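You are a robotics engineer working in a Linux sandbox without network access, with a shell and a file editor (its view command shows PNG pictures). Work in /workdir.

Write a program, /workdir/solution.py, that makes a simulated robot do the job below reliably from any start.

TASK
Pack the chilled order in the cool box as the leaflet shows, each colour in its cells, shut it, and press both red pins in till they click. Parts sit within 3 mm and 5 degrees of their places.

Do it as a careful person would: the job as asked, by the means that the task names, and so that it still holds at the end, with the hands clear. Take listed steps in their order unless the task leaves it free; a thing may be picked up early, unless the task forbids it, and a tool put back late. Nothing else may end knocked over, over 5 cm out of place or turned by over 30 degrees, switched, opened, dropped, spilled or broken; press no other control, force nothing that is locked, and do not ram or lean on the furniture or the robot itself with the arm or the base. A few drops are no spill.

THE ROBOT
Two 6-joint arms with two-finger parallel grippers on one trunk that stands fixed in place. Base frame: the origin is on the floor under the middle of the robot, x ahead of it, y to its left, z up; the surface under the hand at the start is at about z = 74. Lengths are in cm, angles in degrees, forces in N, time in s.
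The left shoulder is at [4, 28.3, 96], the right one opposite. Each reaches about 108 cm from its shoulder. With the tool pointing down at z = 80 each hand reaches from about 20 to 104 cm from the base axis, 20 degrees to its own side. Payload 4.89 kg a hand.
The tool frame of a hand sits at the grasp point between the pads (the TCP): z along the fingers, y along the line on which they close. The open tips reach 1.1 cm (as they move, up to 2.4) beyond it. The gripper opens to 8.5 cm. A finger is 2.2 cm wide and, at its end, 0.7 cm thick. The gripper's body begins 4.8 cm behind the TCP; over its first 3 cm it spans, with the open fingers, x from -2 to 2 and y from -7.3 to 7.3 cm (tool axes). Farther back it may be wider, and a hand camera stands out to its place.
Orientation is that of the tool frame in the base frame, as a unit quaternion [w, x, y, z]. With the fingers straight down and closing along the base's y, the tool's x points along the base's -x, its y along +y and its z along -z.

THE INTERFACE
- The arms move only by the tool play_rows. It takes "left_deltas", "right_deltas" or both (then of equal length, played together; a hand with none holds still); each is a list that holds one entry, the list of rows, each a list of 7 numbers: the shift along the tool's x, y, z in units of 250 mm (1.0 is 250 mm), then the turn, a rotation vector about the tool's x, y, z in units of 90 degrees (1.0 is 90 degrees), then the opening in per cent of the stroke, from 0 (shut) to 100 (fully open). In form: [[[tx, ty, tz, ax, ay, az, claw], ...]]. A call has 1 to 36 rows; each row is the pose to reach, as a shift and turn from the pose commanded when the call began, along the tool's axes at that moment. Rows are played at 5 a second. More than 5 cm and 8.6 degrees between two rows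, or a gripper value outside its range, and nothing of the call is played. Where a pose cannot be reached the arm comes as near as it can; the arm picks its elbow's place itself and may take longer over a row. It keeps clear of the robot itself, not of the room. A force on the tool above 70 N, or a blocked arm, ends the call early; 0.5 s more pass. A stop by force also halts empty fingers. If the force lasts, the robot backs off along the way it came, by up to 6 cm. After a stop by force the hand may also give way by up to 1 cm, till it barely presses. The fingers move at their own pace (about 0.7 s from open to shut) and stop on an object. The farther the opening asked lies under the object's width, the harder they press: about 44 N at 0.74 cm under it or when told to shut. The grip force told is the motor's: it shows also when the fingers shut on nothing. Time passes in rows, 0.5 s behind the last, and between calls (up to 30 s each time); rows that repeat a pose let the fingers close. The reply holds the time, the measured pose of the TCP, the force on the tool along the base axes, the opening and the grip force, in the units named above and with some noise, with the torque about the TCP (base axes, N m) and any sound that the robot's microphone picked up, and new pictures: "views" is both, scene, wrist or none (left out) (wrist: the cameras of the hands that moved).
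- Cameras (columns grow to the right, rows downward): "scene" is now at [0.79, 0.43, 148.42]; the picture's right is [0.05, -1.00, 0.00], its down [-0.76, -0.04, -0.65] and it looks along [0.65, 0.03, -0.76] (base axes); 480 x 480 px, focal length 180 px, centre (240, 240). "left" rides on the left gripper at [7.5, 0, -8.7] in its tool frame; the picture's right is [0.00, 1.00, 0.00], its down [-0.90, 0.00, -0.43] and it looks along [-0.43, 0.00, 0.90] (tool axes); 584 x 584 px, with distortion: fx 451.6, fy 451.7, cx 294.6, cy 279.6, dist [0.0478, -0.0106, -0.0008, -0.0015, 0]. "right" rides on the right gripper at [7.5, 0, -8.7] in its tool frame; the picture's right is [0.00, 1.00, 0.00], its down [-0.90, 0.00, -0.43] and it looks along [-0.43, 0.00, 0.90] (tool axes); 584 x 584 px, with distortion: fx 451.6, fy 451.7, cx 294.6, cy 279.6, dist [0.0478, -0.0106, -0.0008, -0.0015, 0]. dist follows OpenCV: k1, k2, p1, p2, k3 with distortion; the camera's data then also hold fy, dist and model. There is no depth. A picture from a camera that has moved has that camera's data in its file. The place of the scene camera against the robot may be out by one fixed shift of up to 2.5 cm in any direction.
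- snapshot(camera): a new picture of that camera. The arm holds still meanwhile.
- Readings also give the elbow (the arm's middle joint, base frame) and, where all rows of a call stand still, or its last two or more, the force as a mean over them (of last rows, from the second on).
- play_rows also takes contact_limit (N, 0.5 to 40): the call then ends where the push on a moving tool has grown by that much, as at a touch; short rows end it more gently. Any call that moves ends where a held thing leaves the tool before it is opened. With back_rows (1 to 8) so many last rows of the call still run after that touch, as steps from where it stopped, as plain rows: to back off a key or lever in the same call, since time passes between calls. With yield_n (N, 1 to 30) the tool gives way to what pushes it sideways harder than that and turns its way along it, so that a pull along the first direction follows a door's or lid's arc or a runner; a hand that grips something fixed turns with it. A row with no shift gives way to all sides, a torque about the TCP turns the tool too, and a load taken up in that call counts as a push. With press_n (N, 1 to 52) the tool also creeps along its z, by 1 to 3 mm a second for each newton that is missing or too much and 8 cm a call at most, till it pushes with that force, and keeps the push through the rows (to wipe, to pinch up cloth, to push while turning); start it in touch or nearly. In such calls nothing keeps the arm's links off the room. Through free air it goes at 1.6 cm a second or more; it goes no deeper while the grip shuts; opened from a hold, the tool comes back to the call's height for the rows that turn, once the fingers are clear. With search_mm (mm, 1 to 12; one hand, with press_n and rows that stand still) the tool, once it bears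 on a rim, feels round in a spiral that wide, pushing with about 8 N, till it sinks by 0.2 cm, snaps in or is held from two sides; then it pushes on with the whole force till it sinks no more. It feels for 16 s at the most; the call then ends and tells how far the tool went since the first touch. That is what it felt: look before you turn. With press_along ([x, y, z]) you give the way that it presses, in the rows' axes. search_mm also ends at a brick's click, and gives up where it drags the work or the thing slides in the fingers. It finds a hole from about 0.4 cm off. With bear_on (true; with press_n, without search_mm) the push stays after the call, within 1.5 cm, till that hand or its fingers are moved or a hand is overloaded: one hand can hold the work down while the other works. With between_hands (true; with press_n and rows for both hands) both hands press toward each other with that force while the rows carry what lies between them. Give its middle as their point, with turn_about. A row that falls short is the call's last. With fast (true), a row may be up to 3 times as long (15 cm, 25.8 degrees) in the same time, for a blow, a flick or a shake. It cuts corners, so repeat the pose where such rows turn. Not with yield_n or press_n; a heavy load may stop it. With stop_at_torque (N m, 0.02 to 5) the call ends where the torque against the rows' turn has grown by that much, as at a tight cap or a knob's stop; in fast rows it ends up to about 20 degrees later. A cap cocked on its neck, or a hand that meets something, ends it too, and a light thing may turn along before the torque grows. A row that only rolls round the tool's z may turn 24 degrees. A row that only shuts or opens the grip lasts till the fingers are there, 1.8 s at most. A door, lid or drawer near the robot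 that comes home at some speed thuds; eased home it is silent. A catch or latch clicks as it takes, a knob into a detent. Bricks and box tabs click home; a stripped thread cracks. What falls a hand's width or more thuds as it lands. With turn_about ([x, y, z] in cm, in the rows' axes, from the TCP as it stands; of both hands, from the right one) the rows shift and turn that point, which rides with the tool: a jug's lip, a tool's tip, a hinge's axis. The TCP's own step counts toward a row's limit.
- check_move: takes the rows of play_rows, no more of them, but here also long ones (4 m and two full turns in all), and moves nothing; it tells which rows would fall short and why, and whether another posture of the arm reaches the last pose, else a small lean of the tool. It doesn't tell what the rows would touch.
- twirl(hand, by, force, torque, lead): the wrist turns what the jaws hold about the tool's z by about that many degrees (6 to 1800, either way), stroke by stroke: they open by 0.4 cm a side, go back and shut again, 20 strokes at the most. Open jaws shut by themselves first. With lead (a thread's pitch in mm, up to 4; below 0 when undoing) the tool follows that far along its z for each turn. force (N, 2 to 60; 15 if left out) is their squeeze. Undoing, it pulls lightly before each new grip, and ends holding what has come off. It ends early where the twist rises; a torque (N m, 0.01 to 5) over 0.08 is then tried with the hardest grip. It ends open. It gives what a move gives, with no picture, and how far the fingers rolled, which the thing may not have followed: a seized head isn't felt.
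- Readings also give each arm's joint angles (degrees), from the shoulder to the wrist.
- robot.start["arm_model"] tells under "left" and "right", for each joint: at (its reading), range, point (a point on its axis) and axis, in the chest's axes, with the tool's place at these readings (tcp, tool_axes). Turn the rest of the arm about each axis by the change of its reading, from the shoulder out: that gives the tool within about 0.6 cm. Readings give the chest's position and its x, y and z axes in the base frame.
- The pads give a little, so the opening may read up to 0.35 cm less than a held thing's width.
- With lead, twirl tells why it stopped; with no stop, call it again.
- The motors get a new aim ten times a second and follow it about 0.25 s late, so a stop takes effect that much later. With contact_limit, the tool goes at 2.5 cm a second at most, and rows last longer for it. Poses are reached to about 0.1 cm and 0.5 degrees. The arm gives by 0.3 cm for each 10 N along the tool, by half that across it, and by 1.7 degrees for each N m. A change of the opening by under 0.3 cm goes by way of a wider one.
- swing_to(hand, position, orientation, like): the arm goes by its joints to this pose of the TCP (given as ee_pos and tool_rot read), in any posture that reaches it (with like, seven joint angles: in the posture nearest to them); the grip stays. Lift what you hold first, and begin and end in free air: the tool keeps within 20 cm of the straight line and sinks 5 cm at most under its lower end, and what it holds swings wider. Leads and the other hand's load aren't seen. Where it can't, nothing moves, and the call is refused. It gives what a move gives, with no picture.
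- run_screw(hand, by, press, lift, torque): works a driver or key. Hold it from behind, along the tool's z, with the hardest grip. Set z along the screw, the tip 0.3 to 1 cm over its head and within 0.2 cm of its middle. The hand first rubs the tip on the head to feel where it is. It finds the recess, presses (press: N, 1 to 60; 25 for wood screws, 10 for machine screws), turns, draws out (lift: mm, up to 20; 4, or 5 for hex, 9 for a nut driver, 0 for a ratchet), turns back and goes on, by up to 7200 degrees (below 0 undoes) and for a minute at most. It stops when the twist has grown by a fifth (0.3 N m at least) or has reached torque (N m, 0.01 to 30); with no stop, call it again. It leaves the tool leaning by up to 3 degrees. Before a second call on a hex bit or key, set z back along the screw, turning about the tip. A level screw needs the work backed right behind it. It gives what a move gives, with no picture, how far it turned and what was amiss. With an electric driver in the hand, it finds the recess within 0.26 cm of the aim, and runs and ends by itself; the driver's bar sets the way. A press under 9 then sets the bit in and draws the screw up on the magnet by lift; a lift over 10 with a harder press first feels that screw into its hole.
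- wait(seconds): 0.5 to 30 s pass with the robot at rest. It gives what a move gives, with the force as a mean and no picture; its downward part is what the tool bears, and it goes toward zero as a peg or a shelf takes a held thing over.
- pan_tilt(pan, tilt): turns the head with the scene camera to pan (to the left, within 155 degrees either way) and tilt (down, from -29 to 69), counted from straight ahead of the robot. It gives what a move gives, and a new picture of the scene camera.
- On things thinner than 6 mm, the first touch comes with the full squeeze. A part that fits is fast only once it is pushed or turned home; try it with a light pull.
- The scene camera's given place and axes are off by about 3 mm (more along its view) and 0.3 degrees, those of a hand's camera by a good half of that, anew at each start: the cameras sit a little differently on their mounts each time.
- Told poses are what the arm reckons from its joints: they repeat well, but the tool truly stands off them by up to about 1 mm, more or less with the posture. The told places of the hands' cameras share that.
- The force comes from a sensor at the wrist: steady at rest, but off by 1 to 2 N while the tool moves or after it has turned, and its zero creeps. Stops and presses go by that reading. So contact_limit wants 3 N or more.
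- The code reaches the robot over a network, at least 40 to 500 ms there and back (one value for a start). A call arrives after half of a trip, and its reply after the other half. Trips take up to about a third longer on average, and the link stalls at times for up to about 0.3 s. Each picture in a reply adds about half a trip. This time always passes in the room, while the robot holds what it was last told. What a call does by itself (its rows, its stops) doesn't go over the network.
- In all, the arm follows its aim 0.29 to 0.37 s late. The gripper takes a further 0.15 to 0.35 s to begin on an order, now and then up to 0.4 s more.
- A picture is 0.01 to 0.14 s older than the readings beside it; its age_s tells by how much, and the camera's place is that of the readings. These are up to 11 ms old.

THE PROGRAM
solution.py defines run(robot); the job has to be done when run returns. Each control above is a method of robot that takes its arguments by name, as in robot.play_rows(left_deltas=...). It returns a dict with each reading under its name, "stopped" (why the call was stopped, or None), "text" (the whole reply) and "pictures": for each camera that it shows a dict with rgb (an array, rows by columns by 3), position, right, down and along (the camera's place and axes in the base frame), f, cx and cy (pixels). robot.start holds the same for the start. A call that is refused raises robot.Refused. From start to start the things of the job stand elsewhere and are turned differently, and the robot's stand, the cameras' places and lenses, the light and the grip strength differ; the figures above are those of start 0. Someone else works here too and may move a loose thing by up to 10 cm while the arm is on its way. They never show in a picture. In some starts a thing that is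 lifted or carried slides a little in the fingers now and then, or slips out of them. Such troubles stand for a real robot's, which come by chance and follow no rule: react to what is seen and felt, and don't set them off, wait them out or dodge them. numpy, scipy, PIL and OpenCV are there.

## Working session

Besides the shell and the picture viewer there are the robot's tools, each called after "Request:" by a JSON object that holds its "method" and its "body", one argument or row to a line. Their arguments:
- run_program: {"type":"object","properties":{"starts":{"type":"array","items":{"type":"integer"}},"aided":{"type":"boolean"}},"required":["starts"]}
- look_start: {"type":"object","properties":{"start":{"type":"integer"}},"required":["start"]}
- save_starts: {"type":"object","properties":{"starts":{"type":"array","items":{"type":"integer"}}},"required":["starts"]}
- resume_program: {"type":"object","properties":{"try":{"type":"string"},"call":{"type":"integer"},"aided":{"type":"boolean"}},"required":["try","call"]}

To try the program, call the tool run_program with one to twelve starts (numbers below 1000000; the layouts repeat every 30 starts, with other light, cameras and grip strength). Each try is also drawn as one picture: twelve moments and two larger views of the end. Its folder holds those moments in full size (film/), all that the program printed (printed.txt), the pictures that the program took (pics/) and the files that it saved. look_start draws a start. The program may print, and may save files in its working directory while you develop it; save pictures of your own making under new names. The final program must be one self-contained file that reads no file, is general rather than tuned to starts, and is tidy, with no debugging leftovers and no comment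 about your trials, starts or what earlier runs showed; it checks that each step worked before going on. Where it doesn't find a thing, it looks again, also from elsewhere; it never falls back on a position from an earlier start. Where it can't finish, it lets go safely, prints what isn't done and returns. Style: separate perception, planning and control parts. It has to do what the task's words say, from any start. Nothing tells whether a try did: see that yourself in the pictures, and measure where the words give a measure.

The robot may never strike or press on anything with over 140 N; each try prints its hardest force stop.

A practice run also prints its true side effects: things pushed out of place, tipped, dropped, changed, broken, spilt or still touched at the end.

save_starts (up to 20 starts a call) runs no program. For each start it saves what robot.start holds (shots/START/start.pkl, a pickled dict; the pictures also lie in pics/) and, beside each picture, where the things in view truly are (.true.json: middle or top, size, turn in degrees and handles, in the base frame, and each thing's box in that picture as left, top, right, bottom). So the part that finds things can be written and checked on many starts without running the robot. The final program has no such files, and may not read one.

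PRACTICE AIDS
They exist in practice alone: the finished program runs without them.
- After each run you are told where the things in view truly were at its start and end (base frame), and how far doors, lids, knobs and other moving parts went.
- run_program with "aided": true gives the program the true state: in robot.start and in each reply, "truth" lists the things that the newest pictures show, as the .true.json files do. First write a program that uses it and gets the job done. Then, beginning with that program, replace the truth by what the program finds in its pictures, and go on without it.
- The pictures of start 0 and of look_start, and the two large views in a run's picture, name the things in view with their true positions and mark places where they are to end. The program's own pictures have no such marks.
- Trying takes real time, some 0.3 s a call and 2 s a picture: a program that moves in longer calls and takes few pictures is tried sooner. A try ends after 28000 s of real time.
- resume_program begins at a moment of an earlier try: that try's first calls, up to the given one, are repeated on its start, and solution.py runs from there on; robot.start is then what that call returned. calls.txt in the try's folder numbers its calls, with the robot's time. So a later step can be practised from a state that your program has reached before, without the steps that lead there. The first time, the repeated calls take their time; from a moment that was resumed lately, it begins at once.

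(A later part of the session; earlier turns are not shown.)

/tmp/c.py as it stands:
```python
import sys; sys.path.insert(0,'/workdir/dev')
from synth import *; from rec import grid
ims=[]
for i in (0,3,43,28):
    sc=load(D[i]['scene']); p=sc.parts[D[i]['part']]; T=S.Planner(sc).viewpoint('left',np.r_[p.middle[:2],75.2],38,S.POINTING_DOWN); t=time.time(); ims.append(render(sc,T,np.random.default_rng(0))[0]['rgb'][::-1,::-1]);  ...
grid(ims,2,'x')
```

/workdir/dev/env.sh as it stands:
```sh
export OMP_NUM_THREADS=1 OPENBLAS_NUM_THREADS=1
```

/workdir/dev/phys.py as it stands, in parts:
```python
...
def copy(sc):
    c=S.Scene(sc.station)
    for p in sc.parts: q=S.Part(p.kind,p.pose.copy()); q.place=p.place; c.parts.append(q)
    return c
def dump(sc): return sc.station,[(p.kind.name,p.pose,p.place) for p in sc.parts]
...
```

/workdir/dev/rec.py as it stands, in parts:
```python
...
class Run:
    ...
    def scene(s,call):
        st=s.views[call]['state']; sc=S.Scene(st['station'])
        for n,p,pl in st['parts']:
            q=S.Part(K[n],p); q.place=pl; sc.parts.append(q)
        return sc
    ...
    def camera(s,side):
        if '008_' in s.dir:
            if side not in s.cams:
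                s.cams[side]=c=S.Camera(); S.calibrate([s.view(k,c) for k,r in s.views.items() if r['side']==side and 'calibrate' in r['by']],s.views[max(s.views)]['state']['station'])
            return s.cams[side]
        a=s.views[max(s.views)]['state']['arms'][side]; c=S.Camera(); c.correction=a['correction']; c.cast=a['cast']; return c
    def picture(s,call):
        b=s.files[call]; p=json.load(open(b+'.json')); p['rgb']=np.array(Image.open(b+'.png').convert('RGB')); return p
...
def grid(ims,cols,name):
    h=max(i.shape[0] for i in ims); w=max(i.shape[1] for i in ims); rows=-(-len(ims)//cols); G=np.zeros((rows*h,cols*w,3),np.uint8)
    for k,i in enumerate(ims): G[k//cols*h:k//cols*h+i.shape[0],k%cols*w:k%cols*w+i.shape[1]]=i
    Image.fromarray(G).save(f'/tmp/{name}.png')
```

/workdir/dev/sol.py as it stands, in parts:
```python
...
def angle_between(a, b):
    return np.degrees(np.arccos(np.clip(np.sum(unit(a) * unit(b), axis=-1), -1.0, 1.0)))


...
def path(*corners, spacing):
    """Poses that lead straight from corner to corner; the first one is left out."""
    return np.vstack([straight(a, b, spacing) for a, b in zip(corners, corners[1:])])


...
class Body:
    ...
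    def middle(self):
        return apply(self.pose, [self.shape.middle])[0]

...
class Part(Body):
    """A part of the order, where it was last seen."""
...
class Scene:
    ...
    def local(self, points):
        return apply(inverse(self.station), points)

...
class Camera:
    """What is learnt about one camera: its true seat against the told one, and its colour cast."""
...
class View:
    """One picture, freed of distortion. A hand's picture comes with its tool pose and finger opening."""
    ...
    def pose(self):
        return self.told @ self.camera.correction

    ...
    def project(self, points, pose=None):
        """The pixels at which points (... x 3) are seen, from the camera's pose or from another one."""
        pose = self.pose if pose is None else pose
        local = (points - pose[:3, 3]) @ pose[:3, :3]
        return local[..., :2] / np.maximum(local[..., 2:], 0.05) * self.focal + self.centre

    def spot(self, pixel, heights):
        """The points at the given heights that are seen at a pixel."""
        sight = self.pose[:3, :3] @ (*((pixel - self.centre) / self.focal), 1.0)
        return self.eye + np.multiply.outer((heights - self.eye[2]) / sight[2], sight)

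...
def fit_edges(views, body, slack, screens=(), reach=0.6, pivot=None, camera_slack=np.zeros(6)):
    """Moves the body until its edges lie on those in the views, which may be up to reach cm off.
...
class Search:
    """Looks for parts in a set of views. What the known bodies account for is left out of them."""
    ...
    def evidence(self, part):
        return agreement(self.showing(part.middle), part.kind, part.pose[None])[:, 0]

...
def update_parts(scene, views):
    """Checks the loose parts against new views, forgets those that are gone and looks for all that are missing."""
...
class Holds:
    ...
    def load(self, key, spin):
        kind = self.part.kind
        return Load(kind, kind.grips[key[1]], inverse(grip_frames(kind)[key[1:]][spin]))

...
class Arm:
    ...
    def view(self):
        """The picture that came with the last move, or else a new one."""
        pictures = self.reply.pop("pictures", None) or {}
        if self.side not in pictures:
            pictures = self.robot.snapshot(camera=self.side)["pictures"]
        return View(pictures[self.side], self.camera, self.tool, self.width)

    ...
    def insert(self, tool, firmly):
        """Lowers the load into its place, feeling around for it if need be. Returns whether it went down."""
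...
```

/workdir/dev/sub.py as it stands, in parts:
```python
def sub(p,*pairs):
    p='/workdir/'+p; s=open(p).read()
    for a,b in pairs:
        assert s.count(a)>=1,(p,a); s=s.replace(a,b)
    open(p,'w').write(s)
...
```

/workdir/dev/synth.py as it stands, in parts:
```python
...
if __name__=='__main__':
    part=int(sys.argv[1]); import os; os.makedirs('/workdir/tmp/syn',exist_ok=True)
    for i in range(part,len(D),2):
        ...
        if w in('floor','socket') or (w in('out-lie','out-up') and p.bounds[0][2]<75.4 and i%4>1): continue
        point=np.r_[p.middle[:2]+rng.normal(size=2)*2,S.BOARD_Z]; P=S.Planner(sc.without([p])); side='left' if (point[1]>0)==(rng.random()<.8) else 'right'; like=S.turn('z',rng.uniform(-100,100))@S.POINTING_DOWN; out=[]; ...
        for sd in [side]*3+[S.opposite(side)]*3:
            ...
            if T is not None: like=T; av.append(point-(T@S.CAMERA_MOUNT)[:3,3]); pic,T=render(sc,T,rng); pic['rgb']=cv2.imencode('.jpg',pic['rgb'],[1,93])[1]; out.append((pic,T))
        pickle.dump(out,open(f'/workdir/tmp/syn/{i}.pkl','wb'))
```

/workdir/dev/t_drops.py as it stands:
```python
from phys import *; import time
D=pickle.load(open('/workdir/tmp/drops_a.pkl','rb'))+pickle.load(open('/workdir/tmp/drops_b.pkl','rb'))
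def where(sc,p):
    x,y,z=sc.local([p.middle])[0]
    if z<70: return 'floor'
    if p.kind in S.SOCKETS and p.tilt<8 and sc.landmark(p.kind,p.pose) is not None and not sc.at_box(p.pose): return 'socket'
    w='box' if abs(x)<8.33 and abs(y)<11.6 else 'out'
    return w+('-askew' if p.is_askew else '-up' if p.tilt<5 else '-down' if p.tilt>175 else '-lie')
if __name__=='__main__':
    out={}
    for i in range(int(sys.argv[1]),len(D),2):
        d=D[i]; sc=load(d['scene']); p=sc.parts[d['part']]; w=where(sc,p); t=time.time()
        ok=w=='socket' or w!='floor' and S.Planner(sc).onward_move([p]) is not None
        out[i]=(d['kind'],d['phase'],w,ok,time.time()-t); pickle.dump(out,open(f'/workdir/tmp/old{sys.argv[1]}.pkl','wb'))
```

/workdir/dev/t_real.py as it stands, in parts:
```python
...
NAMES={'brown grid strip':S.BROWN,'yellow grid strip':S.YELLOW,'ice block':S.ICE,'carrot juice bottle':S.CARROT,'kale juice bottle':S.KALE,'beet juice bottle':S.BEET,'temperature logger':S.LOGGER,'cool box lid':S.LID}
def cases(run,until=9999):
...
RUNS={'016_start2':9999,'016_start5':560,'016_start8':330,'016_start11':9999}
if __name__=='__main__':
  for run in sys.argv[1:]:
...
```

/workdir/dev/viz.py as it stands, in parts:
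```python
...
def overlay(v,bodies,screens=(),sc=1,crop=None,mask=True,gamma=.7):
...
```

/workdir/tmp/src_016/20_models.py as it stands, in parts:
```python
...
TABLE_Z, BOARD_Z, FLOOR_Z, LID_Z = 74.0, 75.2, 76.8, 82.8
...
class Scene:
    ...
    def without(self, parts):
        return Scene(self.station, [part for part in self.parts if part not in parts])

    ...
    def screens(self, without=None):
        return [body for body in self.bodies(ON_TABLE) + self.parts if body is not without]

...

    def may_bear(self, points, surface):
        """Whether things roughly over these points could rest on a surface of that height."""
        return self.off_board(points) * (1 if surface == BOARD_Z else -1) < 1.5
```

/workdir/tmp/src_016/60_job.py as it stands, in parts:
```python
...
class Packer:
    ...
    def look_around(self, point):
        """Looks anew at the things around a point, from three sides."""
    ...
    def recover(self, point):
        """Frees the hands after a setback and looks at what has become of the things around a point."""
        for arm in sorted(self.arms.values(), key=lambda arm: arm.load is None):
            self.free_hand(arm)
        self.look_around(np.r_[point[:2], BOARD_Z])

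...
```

View /tmp/x.png

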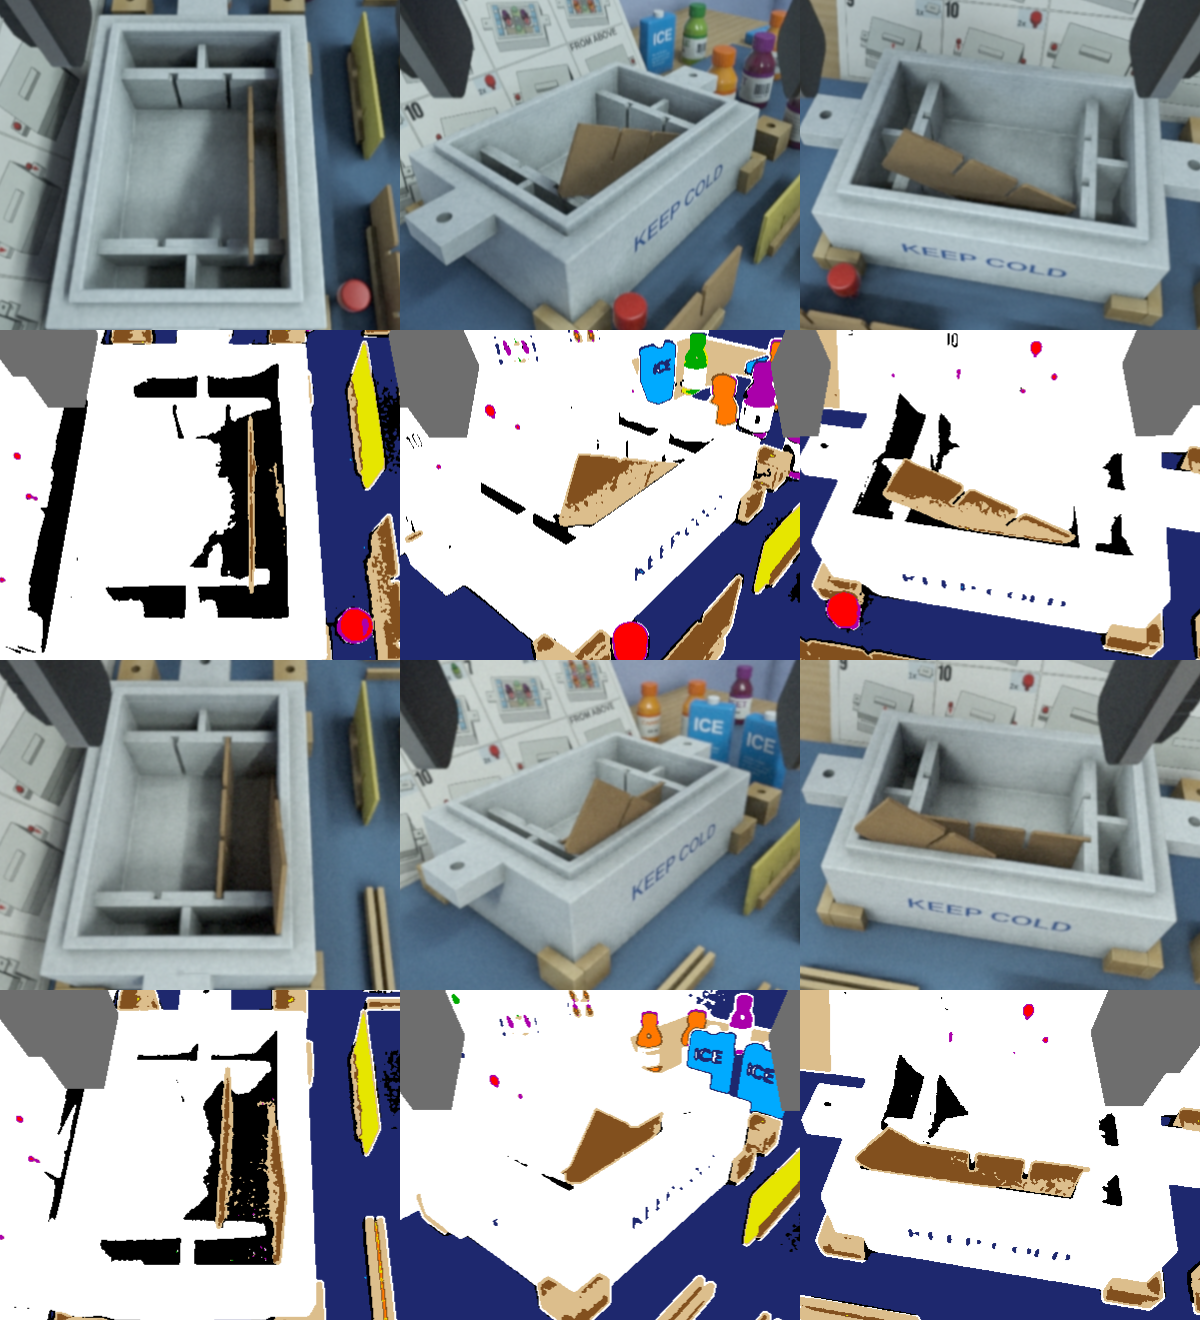

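```bash
cd /workdir && . dev/env.sh && sed -i 's/T=S.Planner(sc).viewpoint/T=S.Planner(sc.without([p])).viewpoint/' /tmp/c.py && python3 /tmp/c.py && (python3 dev/synth.py 0 & python3 dev/synth.py 1; wait); ls tmp/syn | wc -l
```

```text
0.3507359027862549
0.2979872226715088
0Traceback (most recent call last):
  File "/tmp/c.py", line 5, in <module>
    sc=load(D[i]['scene']); p=sc.parts[D[i]['part']]; T=S.Planner(sc.without([p])).viewpoint('left',np.r_[p.middle[:2],75.2],38,S.POINTING_DOWN); t=time.time(); ims.append(render(sc,T,np.random.default_rng(0))[0]['rgb'][::-1,::-1]); print(time.time()-t)
                                                                                                                                                                            ~~~~~~^^^^^^^^^^^^^^^^^^^^^^^^^^^^^^^
  File "/workdir/dev/synth.py", line 7, in render
    pose=tool@S.CAMERA_MOUNT; f=451.6; c=np.array([294.6,279.6]); N=584
         ~~~~^~~~~~~~~~~~~~~
ValueError: matmul: Input operand 0 does not have enough dimensions (has 0, gufunc core with signature (n?,k),(k,m?)->(n?,m?) requires 1)
ls: cannot access 'tmp/syn': No such file or directory
```

View /tmp/x.png

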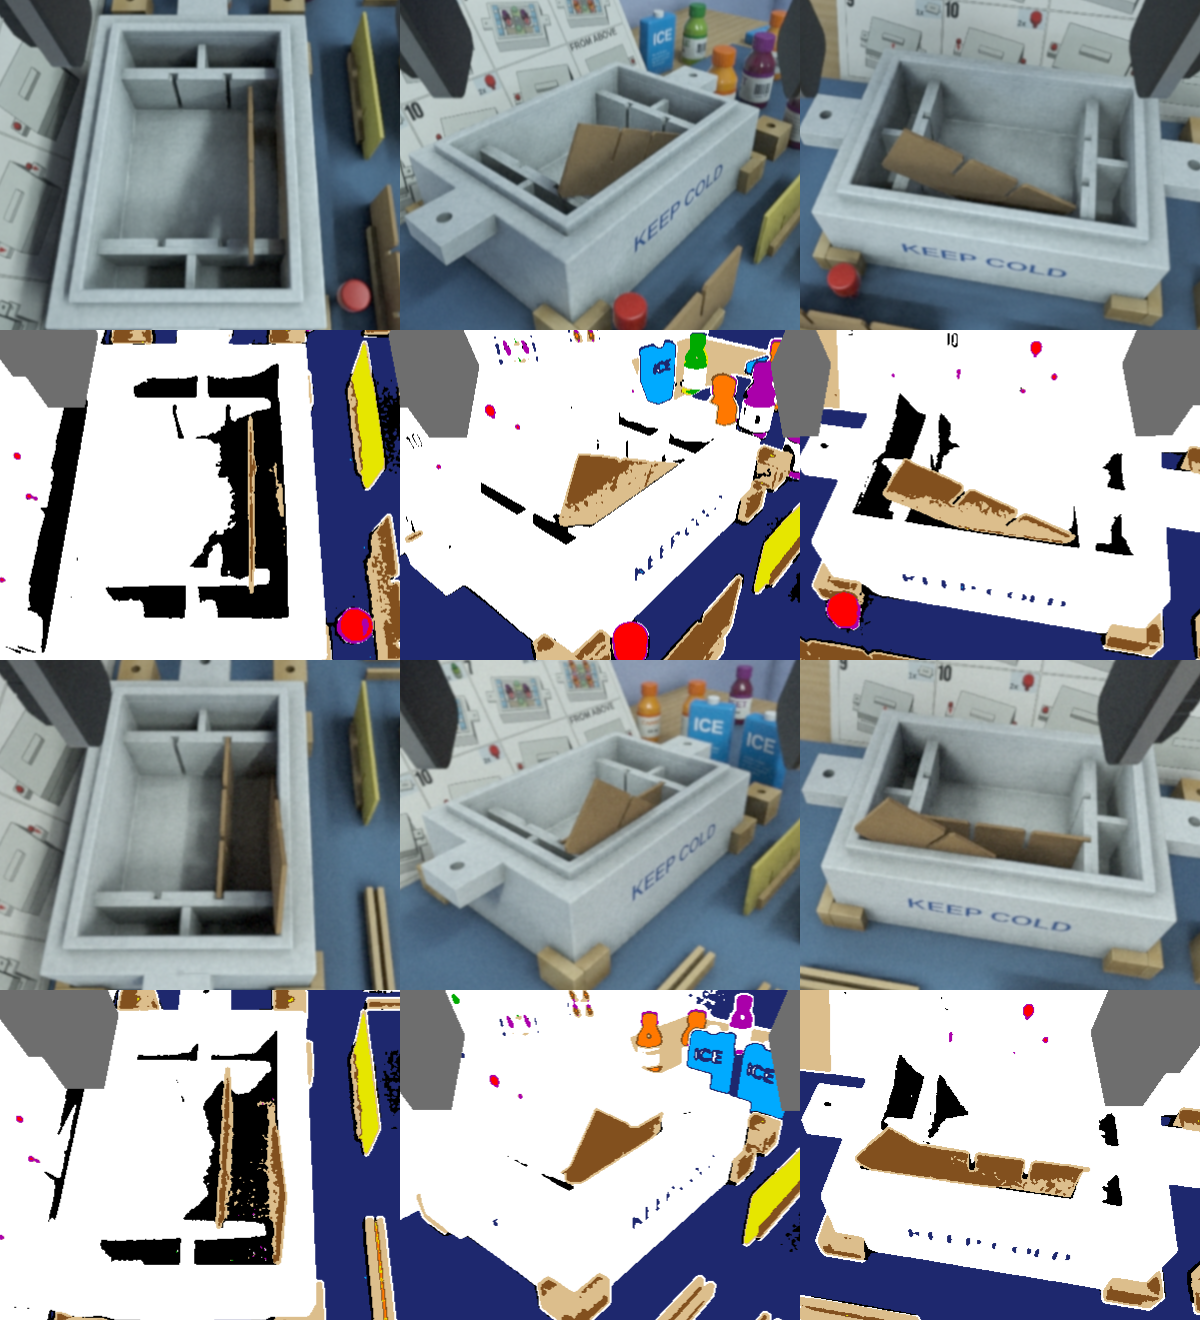

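```bash
cd /workdir && . dev/env.sh && cat > /tmp/e.py <<'E'
import sys; sys.path.insert(0,'/workdir/dev')
from sub import *
sub('src/20_models.py',('''    def may_bear(''','''    def top(self, point):
        """The point straight under or over the given one that lies on top of all that is known there."""
        tops = [high[2] for low, high in (body.bounds for body in self.screens())
                if np.all((low < point)[:2] & (point < high)[:2])]
        return np.r_[point[:2], max(tops, default=BOARD_Z)]

    def may_bear('''))
sub('src/60_job.py',('self.look_around(np.r_[point[:2], BOARD_Z])','self.look_around(self.scene.top(point))'))
sub('dev/synth.py',('point=np.r_[p.middle[:2]+rng.normal(size=2)*2,S.BOARD_Z]','point=sc.without([p]).top(p.middle+rng.normal(size=3)*2)'))
E
python3 /tmp/e.py; python3 build.py; sed -i 's/np.r_\[p.middle\[:2\],75.2\]/sc.without([p]).top(p.middle)/' /tmp/c.py && python3 /tmp/c.py && time (python3 dev/synth.py 0 & python3 dev/synth.py 1; wait); ls tmp/syn | wc -l
```

```text
0.38640522956848145
0.3324129581451416
0.42652297019958496
0.22110223770141602
388
real	6m35.663s
user	9m43.191s
sys	2m15.278s
```

View /tmp/x.png

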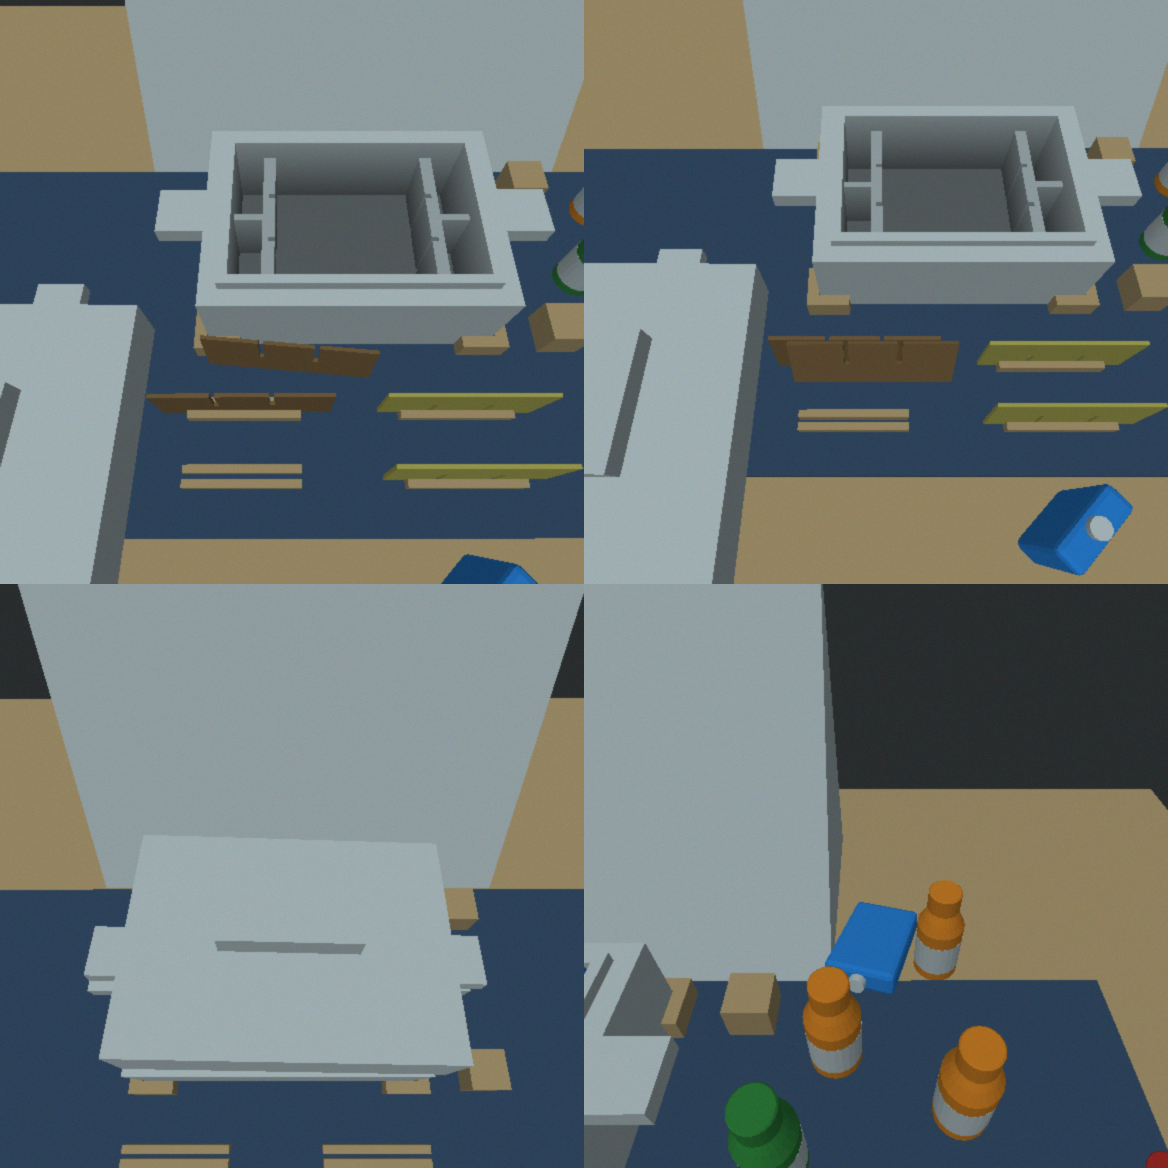

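```bash
cd /workdir && . dev/env.sh && cat > dev/mk_real.py <<'E'
from t_real import *; from phys import dump
out=[]
for run,until in ((a.split(':')[0],int((a+':9999').split(':')[1])) for a in sys.argv[2:]):
    for R,g,sc,T in cases(run,until):
        if len(g)<3: continue
        V=[R.view(c) for c in g]; want=[]
        for t in T:
            k=NAMES.get(t['name']); c=np.array(t['centre'])
            if k is None or any(np.linalg.norm(c-w['centre'])<.5 for w in want): continue
            near=[p for p in sc.parts if p.kind is k and np.linalg.norm(p.middle-c)<1]
            if near and not(k in S.STRIPS and t['tilt']>3 and not near[0].packed): continue
            want.append(t)
        if not want or any(np.linalg.norm(sc.local([t['centre']])[0][:2])<3.5 and 3<t['tilt']<8 for t in want): continue
        for p in list(sc.parts):
            if not p.packed and p.kind in [NAMES[t['name']] for t in want] and not any(NAMES.get(t['name']) is p.kind and np.linalg.norm(p.middle-t['centre'])<1 and t not in want and t['tilt']<3 for t in T): sc.parts.remove(p)
        key=[(t['name'],np.round(t['centre']).tolist()) for t in want]
        if sum(o['key']==key for o in out)>=3: continue
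        cams=[(R.camera(R.views[c]['side']),R.picture(c),R.views[c]['tool']) for c in g]
        out.append(dict(id=f'{run[4:]}.{g[0]}',key=key,scene=dump(sc),want=[(NAMES[t['name']].name,np.array(t['centre']),t['tilt']) for t in want],views=[(p,T_,c.correction,c.cast) for c,p,T_ in cams]))
pickle.dump(out,open(sys.argv[1],'wb')); print(len(out))
E
cat > dev/t_see.py <<'E'
"""python3 dev/t_see.py real|KINDWORD|all|ids.. : scores the search after drops (two processes)"""
from t_drops import *; import os,glob; from multiprocessing import Pool
K={k.name:k for k,_ in S.LEAFLET}
REAL={c['id']:c for f in sorted(glob.glob('/workdir/tmp/real*.pkl')) for c in pickle.load(open(f,'rb'))}
def case(i):
    if i in REAL:
        c=REAL[i]; V=[]
        for p,T,corr,cast in c['views']: cam=S.Camera(); cam.correction=corr; cam.cast=cast; V.append(S.View(p,cam,T))
        return load(c['scene']),V,[(K[n],m,t,None) for n,m,t in c['want']],'real'
    i=int(i); d=D[i]; sc=load(d['scene']); p=sc.parts[d['part']]; V=[]
    for pic,T in pickle.load(open(f'/workdir/tmp/syn/{i}.pkl','rb')): pic['rgb']=cv2.imdecode(pic['rgb'],1); V.append(S.View(pic,S.Camera(),T))
    return sc.without([p]),V,[(p.kind,p.middle,p.tilt,p)],where(sc,p)
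def one(i):
    sc,V,want,w=case(i); old=list(sc.parts); t0=time.time(); S.update_parts(sc,V); res=[]
    for k,m,t,true in want:
        if not any(np.all(np.abs(v.project(m)/v.size-.5)<.4) for v in V): continue
        c=[p for p in sc.parts if p.kind is k and p not in old]; p=min(c,key=lambda p:np.linalg.norm(p.middle-m)) if c else None
        e=np.linalg.norm(p.middle-m) if p else 99; a=abs(p.tilt-t) if p else 0; lim=12 if k is S.PIN else 6
        if p and true is not None: a=S.angle_between(p.pose[:3,2],true.pose[:3,2])
        r='none' if p is None else 'wrong' if e>1.2 or 15<a<165 and (true is not None or abs(180-p.tilt-t)>lim) else 'flip' if a>15 else 'off' if e>.35 or a>lim else 'ok'
        res.append((i,k.name,w,r,sc.local([m])[0].round(1),round(t),p and (sc.local([p.middle])[0].round(1),round(p.tilt)),time.time()-t0))
    return res
if __name__=='__main__':
    syn=sorted(int(f[:-4]) for f in os.listdir('/workdir/tmp/syn')); ids=[]
    for a in sys.argv[1:]:
        ids+=list(REAL) if a=='real' else [a] if a in REAL or a.isdigit() else [i for i in syn if a=='all' or a.split(':')[0] in D[i]['kind']][::int((a+':1').split(':')[1])]
    with Pool(2) as P: res=[r for rs in P.map(one,ids,1) for r in rs]
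    from collections import Counter
    for r in res:
        if r[3]!='ok' and len(res)<130 and not os.environ.get('Q'): print(' '.join(str(r[:7]).replace('array','').replace("'",'').split()))
    for k in sorted({r[1] for r in res}): print(k,dict(Counter(r[3] for r in res if r[1]==k)),'%.1fs'%np.mean([r[7] for r in res if r[1]==k]),*[f'{r[0]}{r[3][0]}' for r in res if r[1]==k and r[3]!='ok' and (len(res)>=130 or os.environ.get('Q'))])
E
cd dev && python3 mk_real.py ../tmp/real16.pkl 016_start2:312 016_start5:560 016_start8:330 016_start11 && cd .. && time python3 dev/t_see.py real && time python3 dev/t_see.py all:2
```

```text
55
(start2.222, yellow strip, real, wrong, ([-11. , -6.7, 76.7]), 56, (([-11.6, -8. , 77.3]), 62))
(start2.222, yellow strip, real, off, ([-11.8, -7.9, 77.3]), 69, (([-11.6, -8. , 77.3]), 62))
(start5.32, brown strip, real, none, ([-11.7, 5.6, 77.7]), 0, None)
(start5.177, brown strip, real, flip, ([-5.8, 3. , 82.6]), 37, (([-5.9, 2.9, 82.5]), 144))
(start5.180, brown strip, real, flip, ([-5.8, 3. , 82.6]), 37, (([-5.9, 2.9, 82.5]), 143))
(start5.183, brown strip, real, none, ([-5.8, 3. , 82.6]), 37, None)
(start5.197, brown strip, real, wrong, ([-5.8, 3. , 82.6]), 37, (([-3.2, 6.1, 77.7]), 0))
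(start5.206, brown strip, real, wrong, ([-5.8, 3. , 82.6]), 36, (([-4.3, 3.6, 77.7]), 0))
(start5.319, brown strip, real, wrong, ([-4.2, 3.1, 81.8]), 57, (([-4.4, 1. , 77.7]), 0))
(start5.501, brown strip, real, off, ([-4.2, 3. , 81.8]), 56, (([-3.8, 3.4, 81.5]), 62))
(start5.546, brown strip, real, wrong, ([-4.2, 3. , 81.8]), 56, (([ 18.6, -27.5, 74.1]), 90))
(start8.175, brown strip, real, off, ([-3.8, 0.8, 81.7]), 28, (([-4. , -0.1, 81.2]), 28))
(start8.214, brown strip, real, none, ([-3.8, 0.8, 81.7]), 28, None)
(start8.305, brown strip, real, none, ([-3.8, 0.8, 81.7]), 28, None)
(start8.314, brown strip, real, wrong, ([-3.8, 0.8, 81.7]), 28, (([-0.9, 3. , 77.6]), 178))
brown strip {'ok': 34, 'none': 4, 'flip': 2, 'wrong': 5, 'off': 2} 3.0s
yellow strip {'ok': 26, 'wrong': 1, 'off': 1} 4.7s
real	1m28.820s
user	2m46.100s
sys	0m7.961s

real	0m0.742s
user	0m0.590s
sys	0m0.152s
```

```bash
cd /workdir && . dev/env.sh && sed -i "s/if a=='all' or/if a.startswith('all') or/" dev/t_see.py && time python3 dev/t_see.py all:2
```

```text
beet juice {'ok': 6} 1.2s
brown strip {'ok': 42, 'none': 2, 'flip': 1} 2.1s 3n 213f 554n
carrot juice {'ok': 16} 1.2s
ice block {'ok': 26, 'off': 1} 1.3s 480o
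kale juice {'ok': 10} 1.4s
lid {'none': 7, 'ok': 6} 7.3s 43n 98n 145n 245n 347n 497n 543n
pin {'ok': 20, 'wrong': 1} 1.0s 303w
temperature logger {'ok': 3} 3.6s
yellow strip {'ok': 50} 2.2s
real	3m30.989s
user	6m45.909s
sys	0m4.617s
```

```bash
cd /workdir && . dev/env.sh && cat > dev/t_dbg.py <<'E'
from t_see import *; from rec import grid; import viz
viz.COL['ground']=(60,60,60)
ims=[]; J=S.Search.judge; ID=S.Search.identify
def judge(s,kind,rivals,slack):
    out=J(s,kind,rivals,slack)
    if len(rivals)!=1 or out.score: print('    judge',len(rivals),'rest' if slack is S.RESTING_SLACK else 'prop',*(('at',s.scene.local([S.Part(kind,out.pose).middle])[0].round(1),'t%d q%.2f s%.2f'%(S.Part(kind,out.pose).tilt,out.confirmed,out.score),s.evidence(S.Part(kind,out.pose))) if out.score else ()))
    return out
def ident(s,kind,view,pixel): print('  blob',kind.name,s.scene.local([view.spot(pixel,78.)])[0].round(0)); return ID(s,kind,view,pixel)
S.Search.judge=judge; S.Search.identify=ident
for i in sys.argv[1:]:
    sc,V,want,w=case(i); print(i,[(k.name,sc.local([m])[0].round(1),round(t)) for k,m,t,_ in want]); old=list(sc.parts)
    se=S.Search(sc,V,sc.screens()); S.update_parts(sc,V); new=[p for p in sc.parts if p not in old]
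    for k,m,t,p in want:
        if p: print('  true',se.evidence(p),S.fit_edges(V,p,S.PROPPED_SLACK,se.known)[1])
    for v,ch in zip(V,se.charts):
        C=np.array([COL[t] for t in S.TONES],np.uint8); c=tuple(map(float,v.project(want[0][1])))
        ims+=[cv2.getRectSubPix(overlay(v,new,se.known,mask=False)[::-1,::-1].copy(),(230,230),c)[::-1,::-1],cv2.getRectSubPix(np.vstack([C,C//4+96])[ch.labels],(230,230),c)[::-1,::-1]]
grid(ims,6,'x')
E
python3 dev/t_dbg.py start5.32 start5.183 start5.319 start8.175 start8.214 start8.314 | sed 's/array//g; s/  */ /g' | cut -c1-150
```

```text
start5.32 [('brown strip', ([-11.7, 5.6, 77.7]), 0)]
 blob brown strip [ 11. -23. 78.]
 judge 6 rest
start5.183 [('brown strip', ([-5.8, 3. , 82.6]), 37)]
 blob brown strip [-0. 10. 78.]
 judge 3 rest
 judge 15 prop at [-5.6 3. 82.6] t143 q0.52 s0.35 [0.67 0.69 0.03]
 blob brown strip [ 5. -3. 78.]
 judge 0 rest
 judge 9 prop at [-5.4 4.5 81.3] t55 q0.49 s0.35 [0.72 0.74 0.03]
start5.319 [('yellow strip', ([-11.7, -8.1, 77.2]), 73), ('brown strip', ([-4.2, 3.1, 81.8]), 57)]
 blob brown strip [-5. 3. 78.]
 judge 4 rest
 judge 15 prop at [-4.9 1.9 79. ] t80 q0.60 s0.43 [0.71 0.72 0. ]
 blob brown strip [-5. -2. 78.]
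 judge 4 rest at [-4.4 1. 77.7] t0 q0.48 s0.12 [0.24 0.24 0. ]
 judge 15 prop at [-4.5 2.8 80.8] t116 q0.47 s0.38 [0.8 0.82 0.01]
 blob yellow strip [-12. -5. 78.]
 judge 5 rest
 judge 15 prop at [-11.7 -8. 77.2] t73 q0.92 s3.17 [3.45 3.45 0. ]
start8.175 [('brown strip', ([-3.8, 0.8, 81.7]), 28)]
 blob brown strip [-5. -2. 78.]
 judge 4 rest
 judge 15 prop at [-4. -0.1 81.2] t28 q0.74 s0.73 [0.99 1.01 0.02]
start8.214 [('brown strip', ([-3.8, 0.8, 81.7]), 28)]
start8.314 [('brown strip', ([-3.8, 0.8, 81.7]), 28), ('yellow strip', ([-16.2, -7. , 77.7]), 0)]
 blob brown strip [-26. -16. 78.]
 judge 0 rest
 judge 6 prop
 blob brown strip [-25. -10. 78.]
 judge 0 rest
 judge 6 prop
 blob brown strip [ 0. 4. 78.]
 judge 4 rest at [-1. 3. 77.7] t0 q0.64 s0.31 [0.48 0.48 0. ]
 judge 15 prop at [-0.9 3. 77.6] t177 q0.76 s0.33 [0.43 0.43 0. ]
 blob yellow strip [-18. -3. 78.]
 judge 4 rest at [-16.3 -7.1 77.7] t0 q0.96 s0.98 [1.02 1.03 0. ]
```

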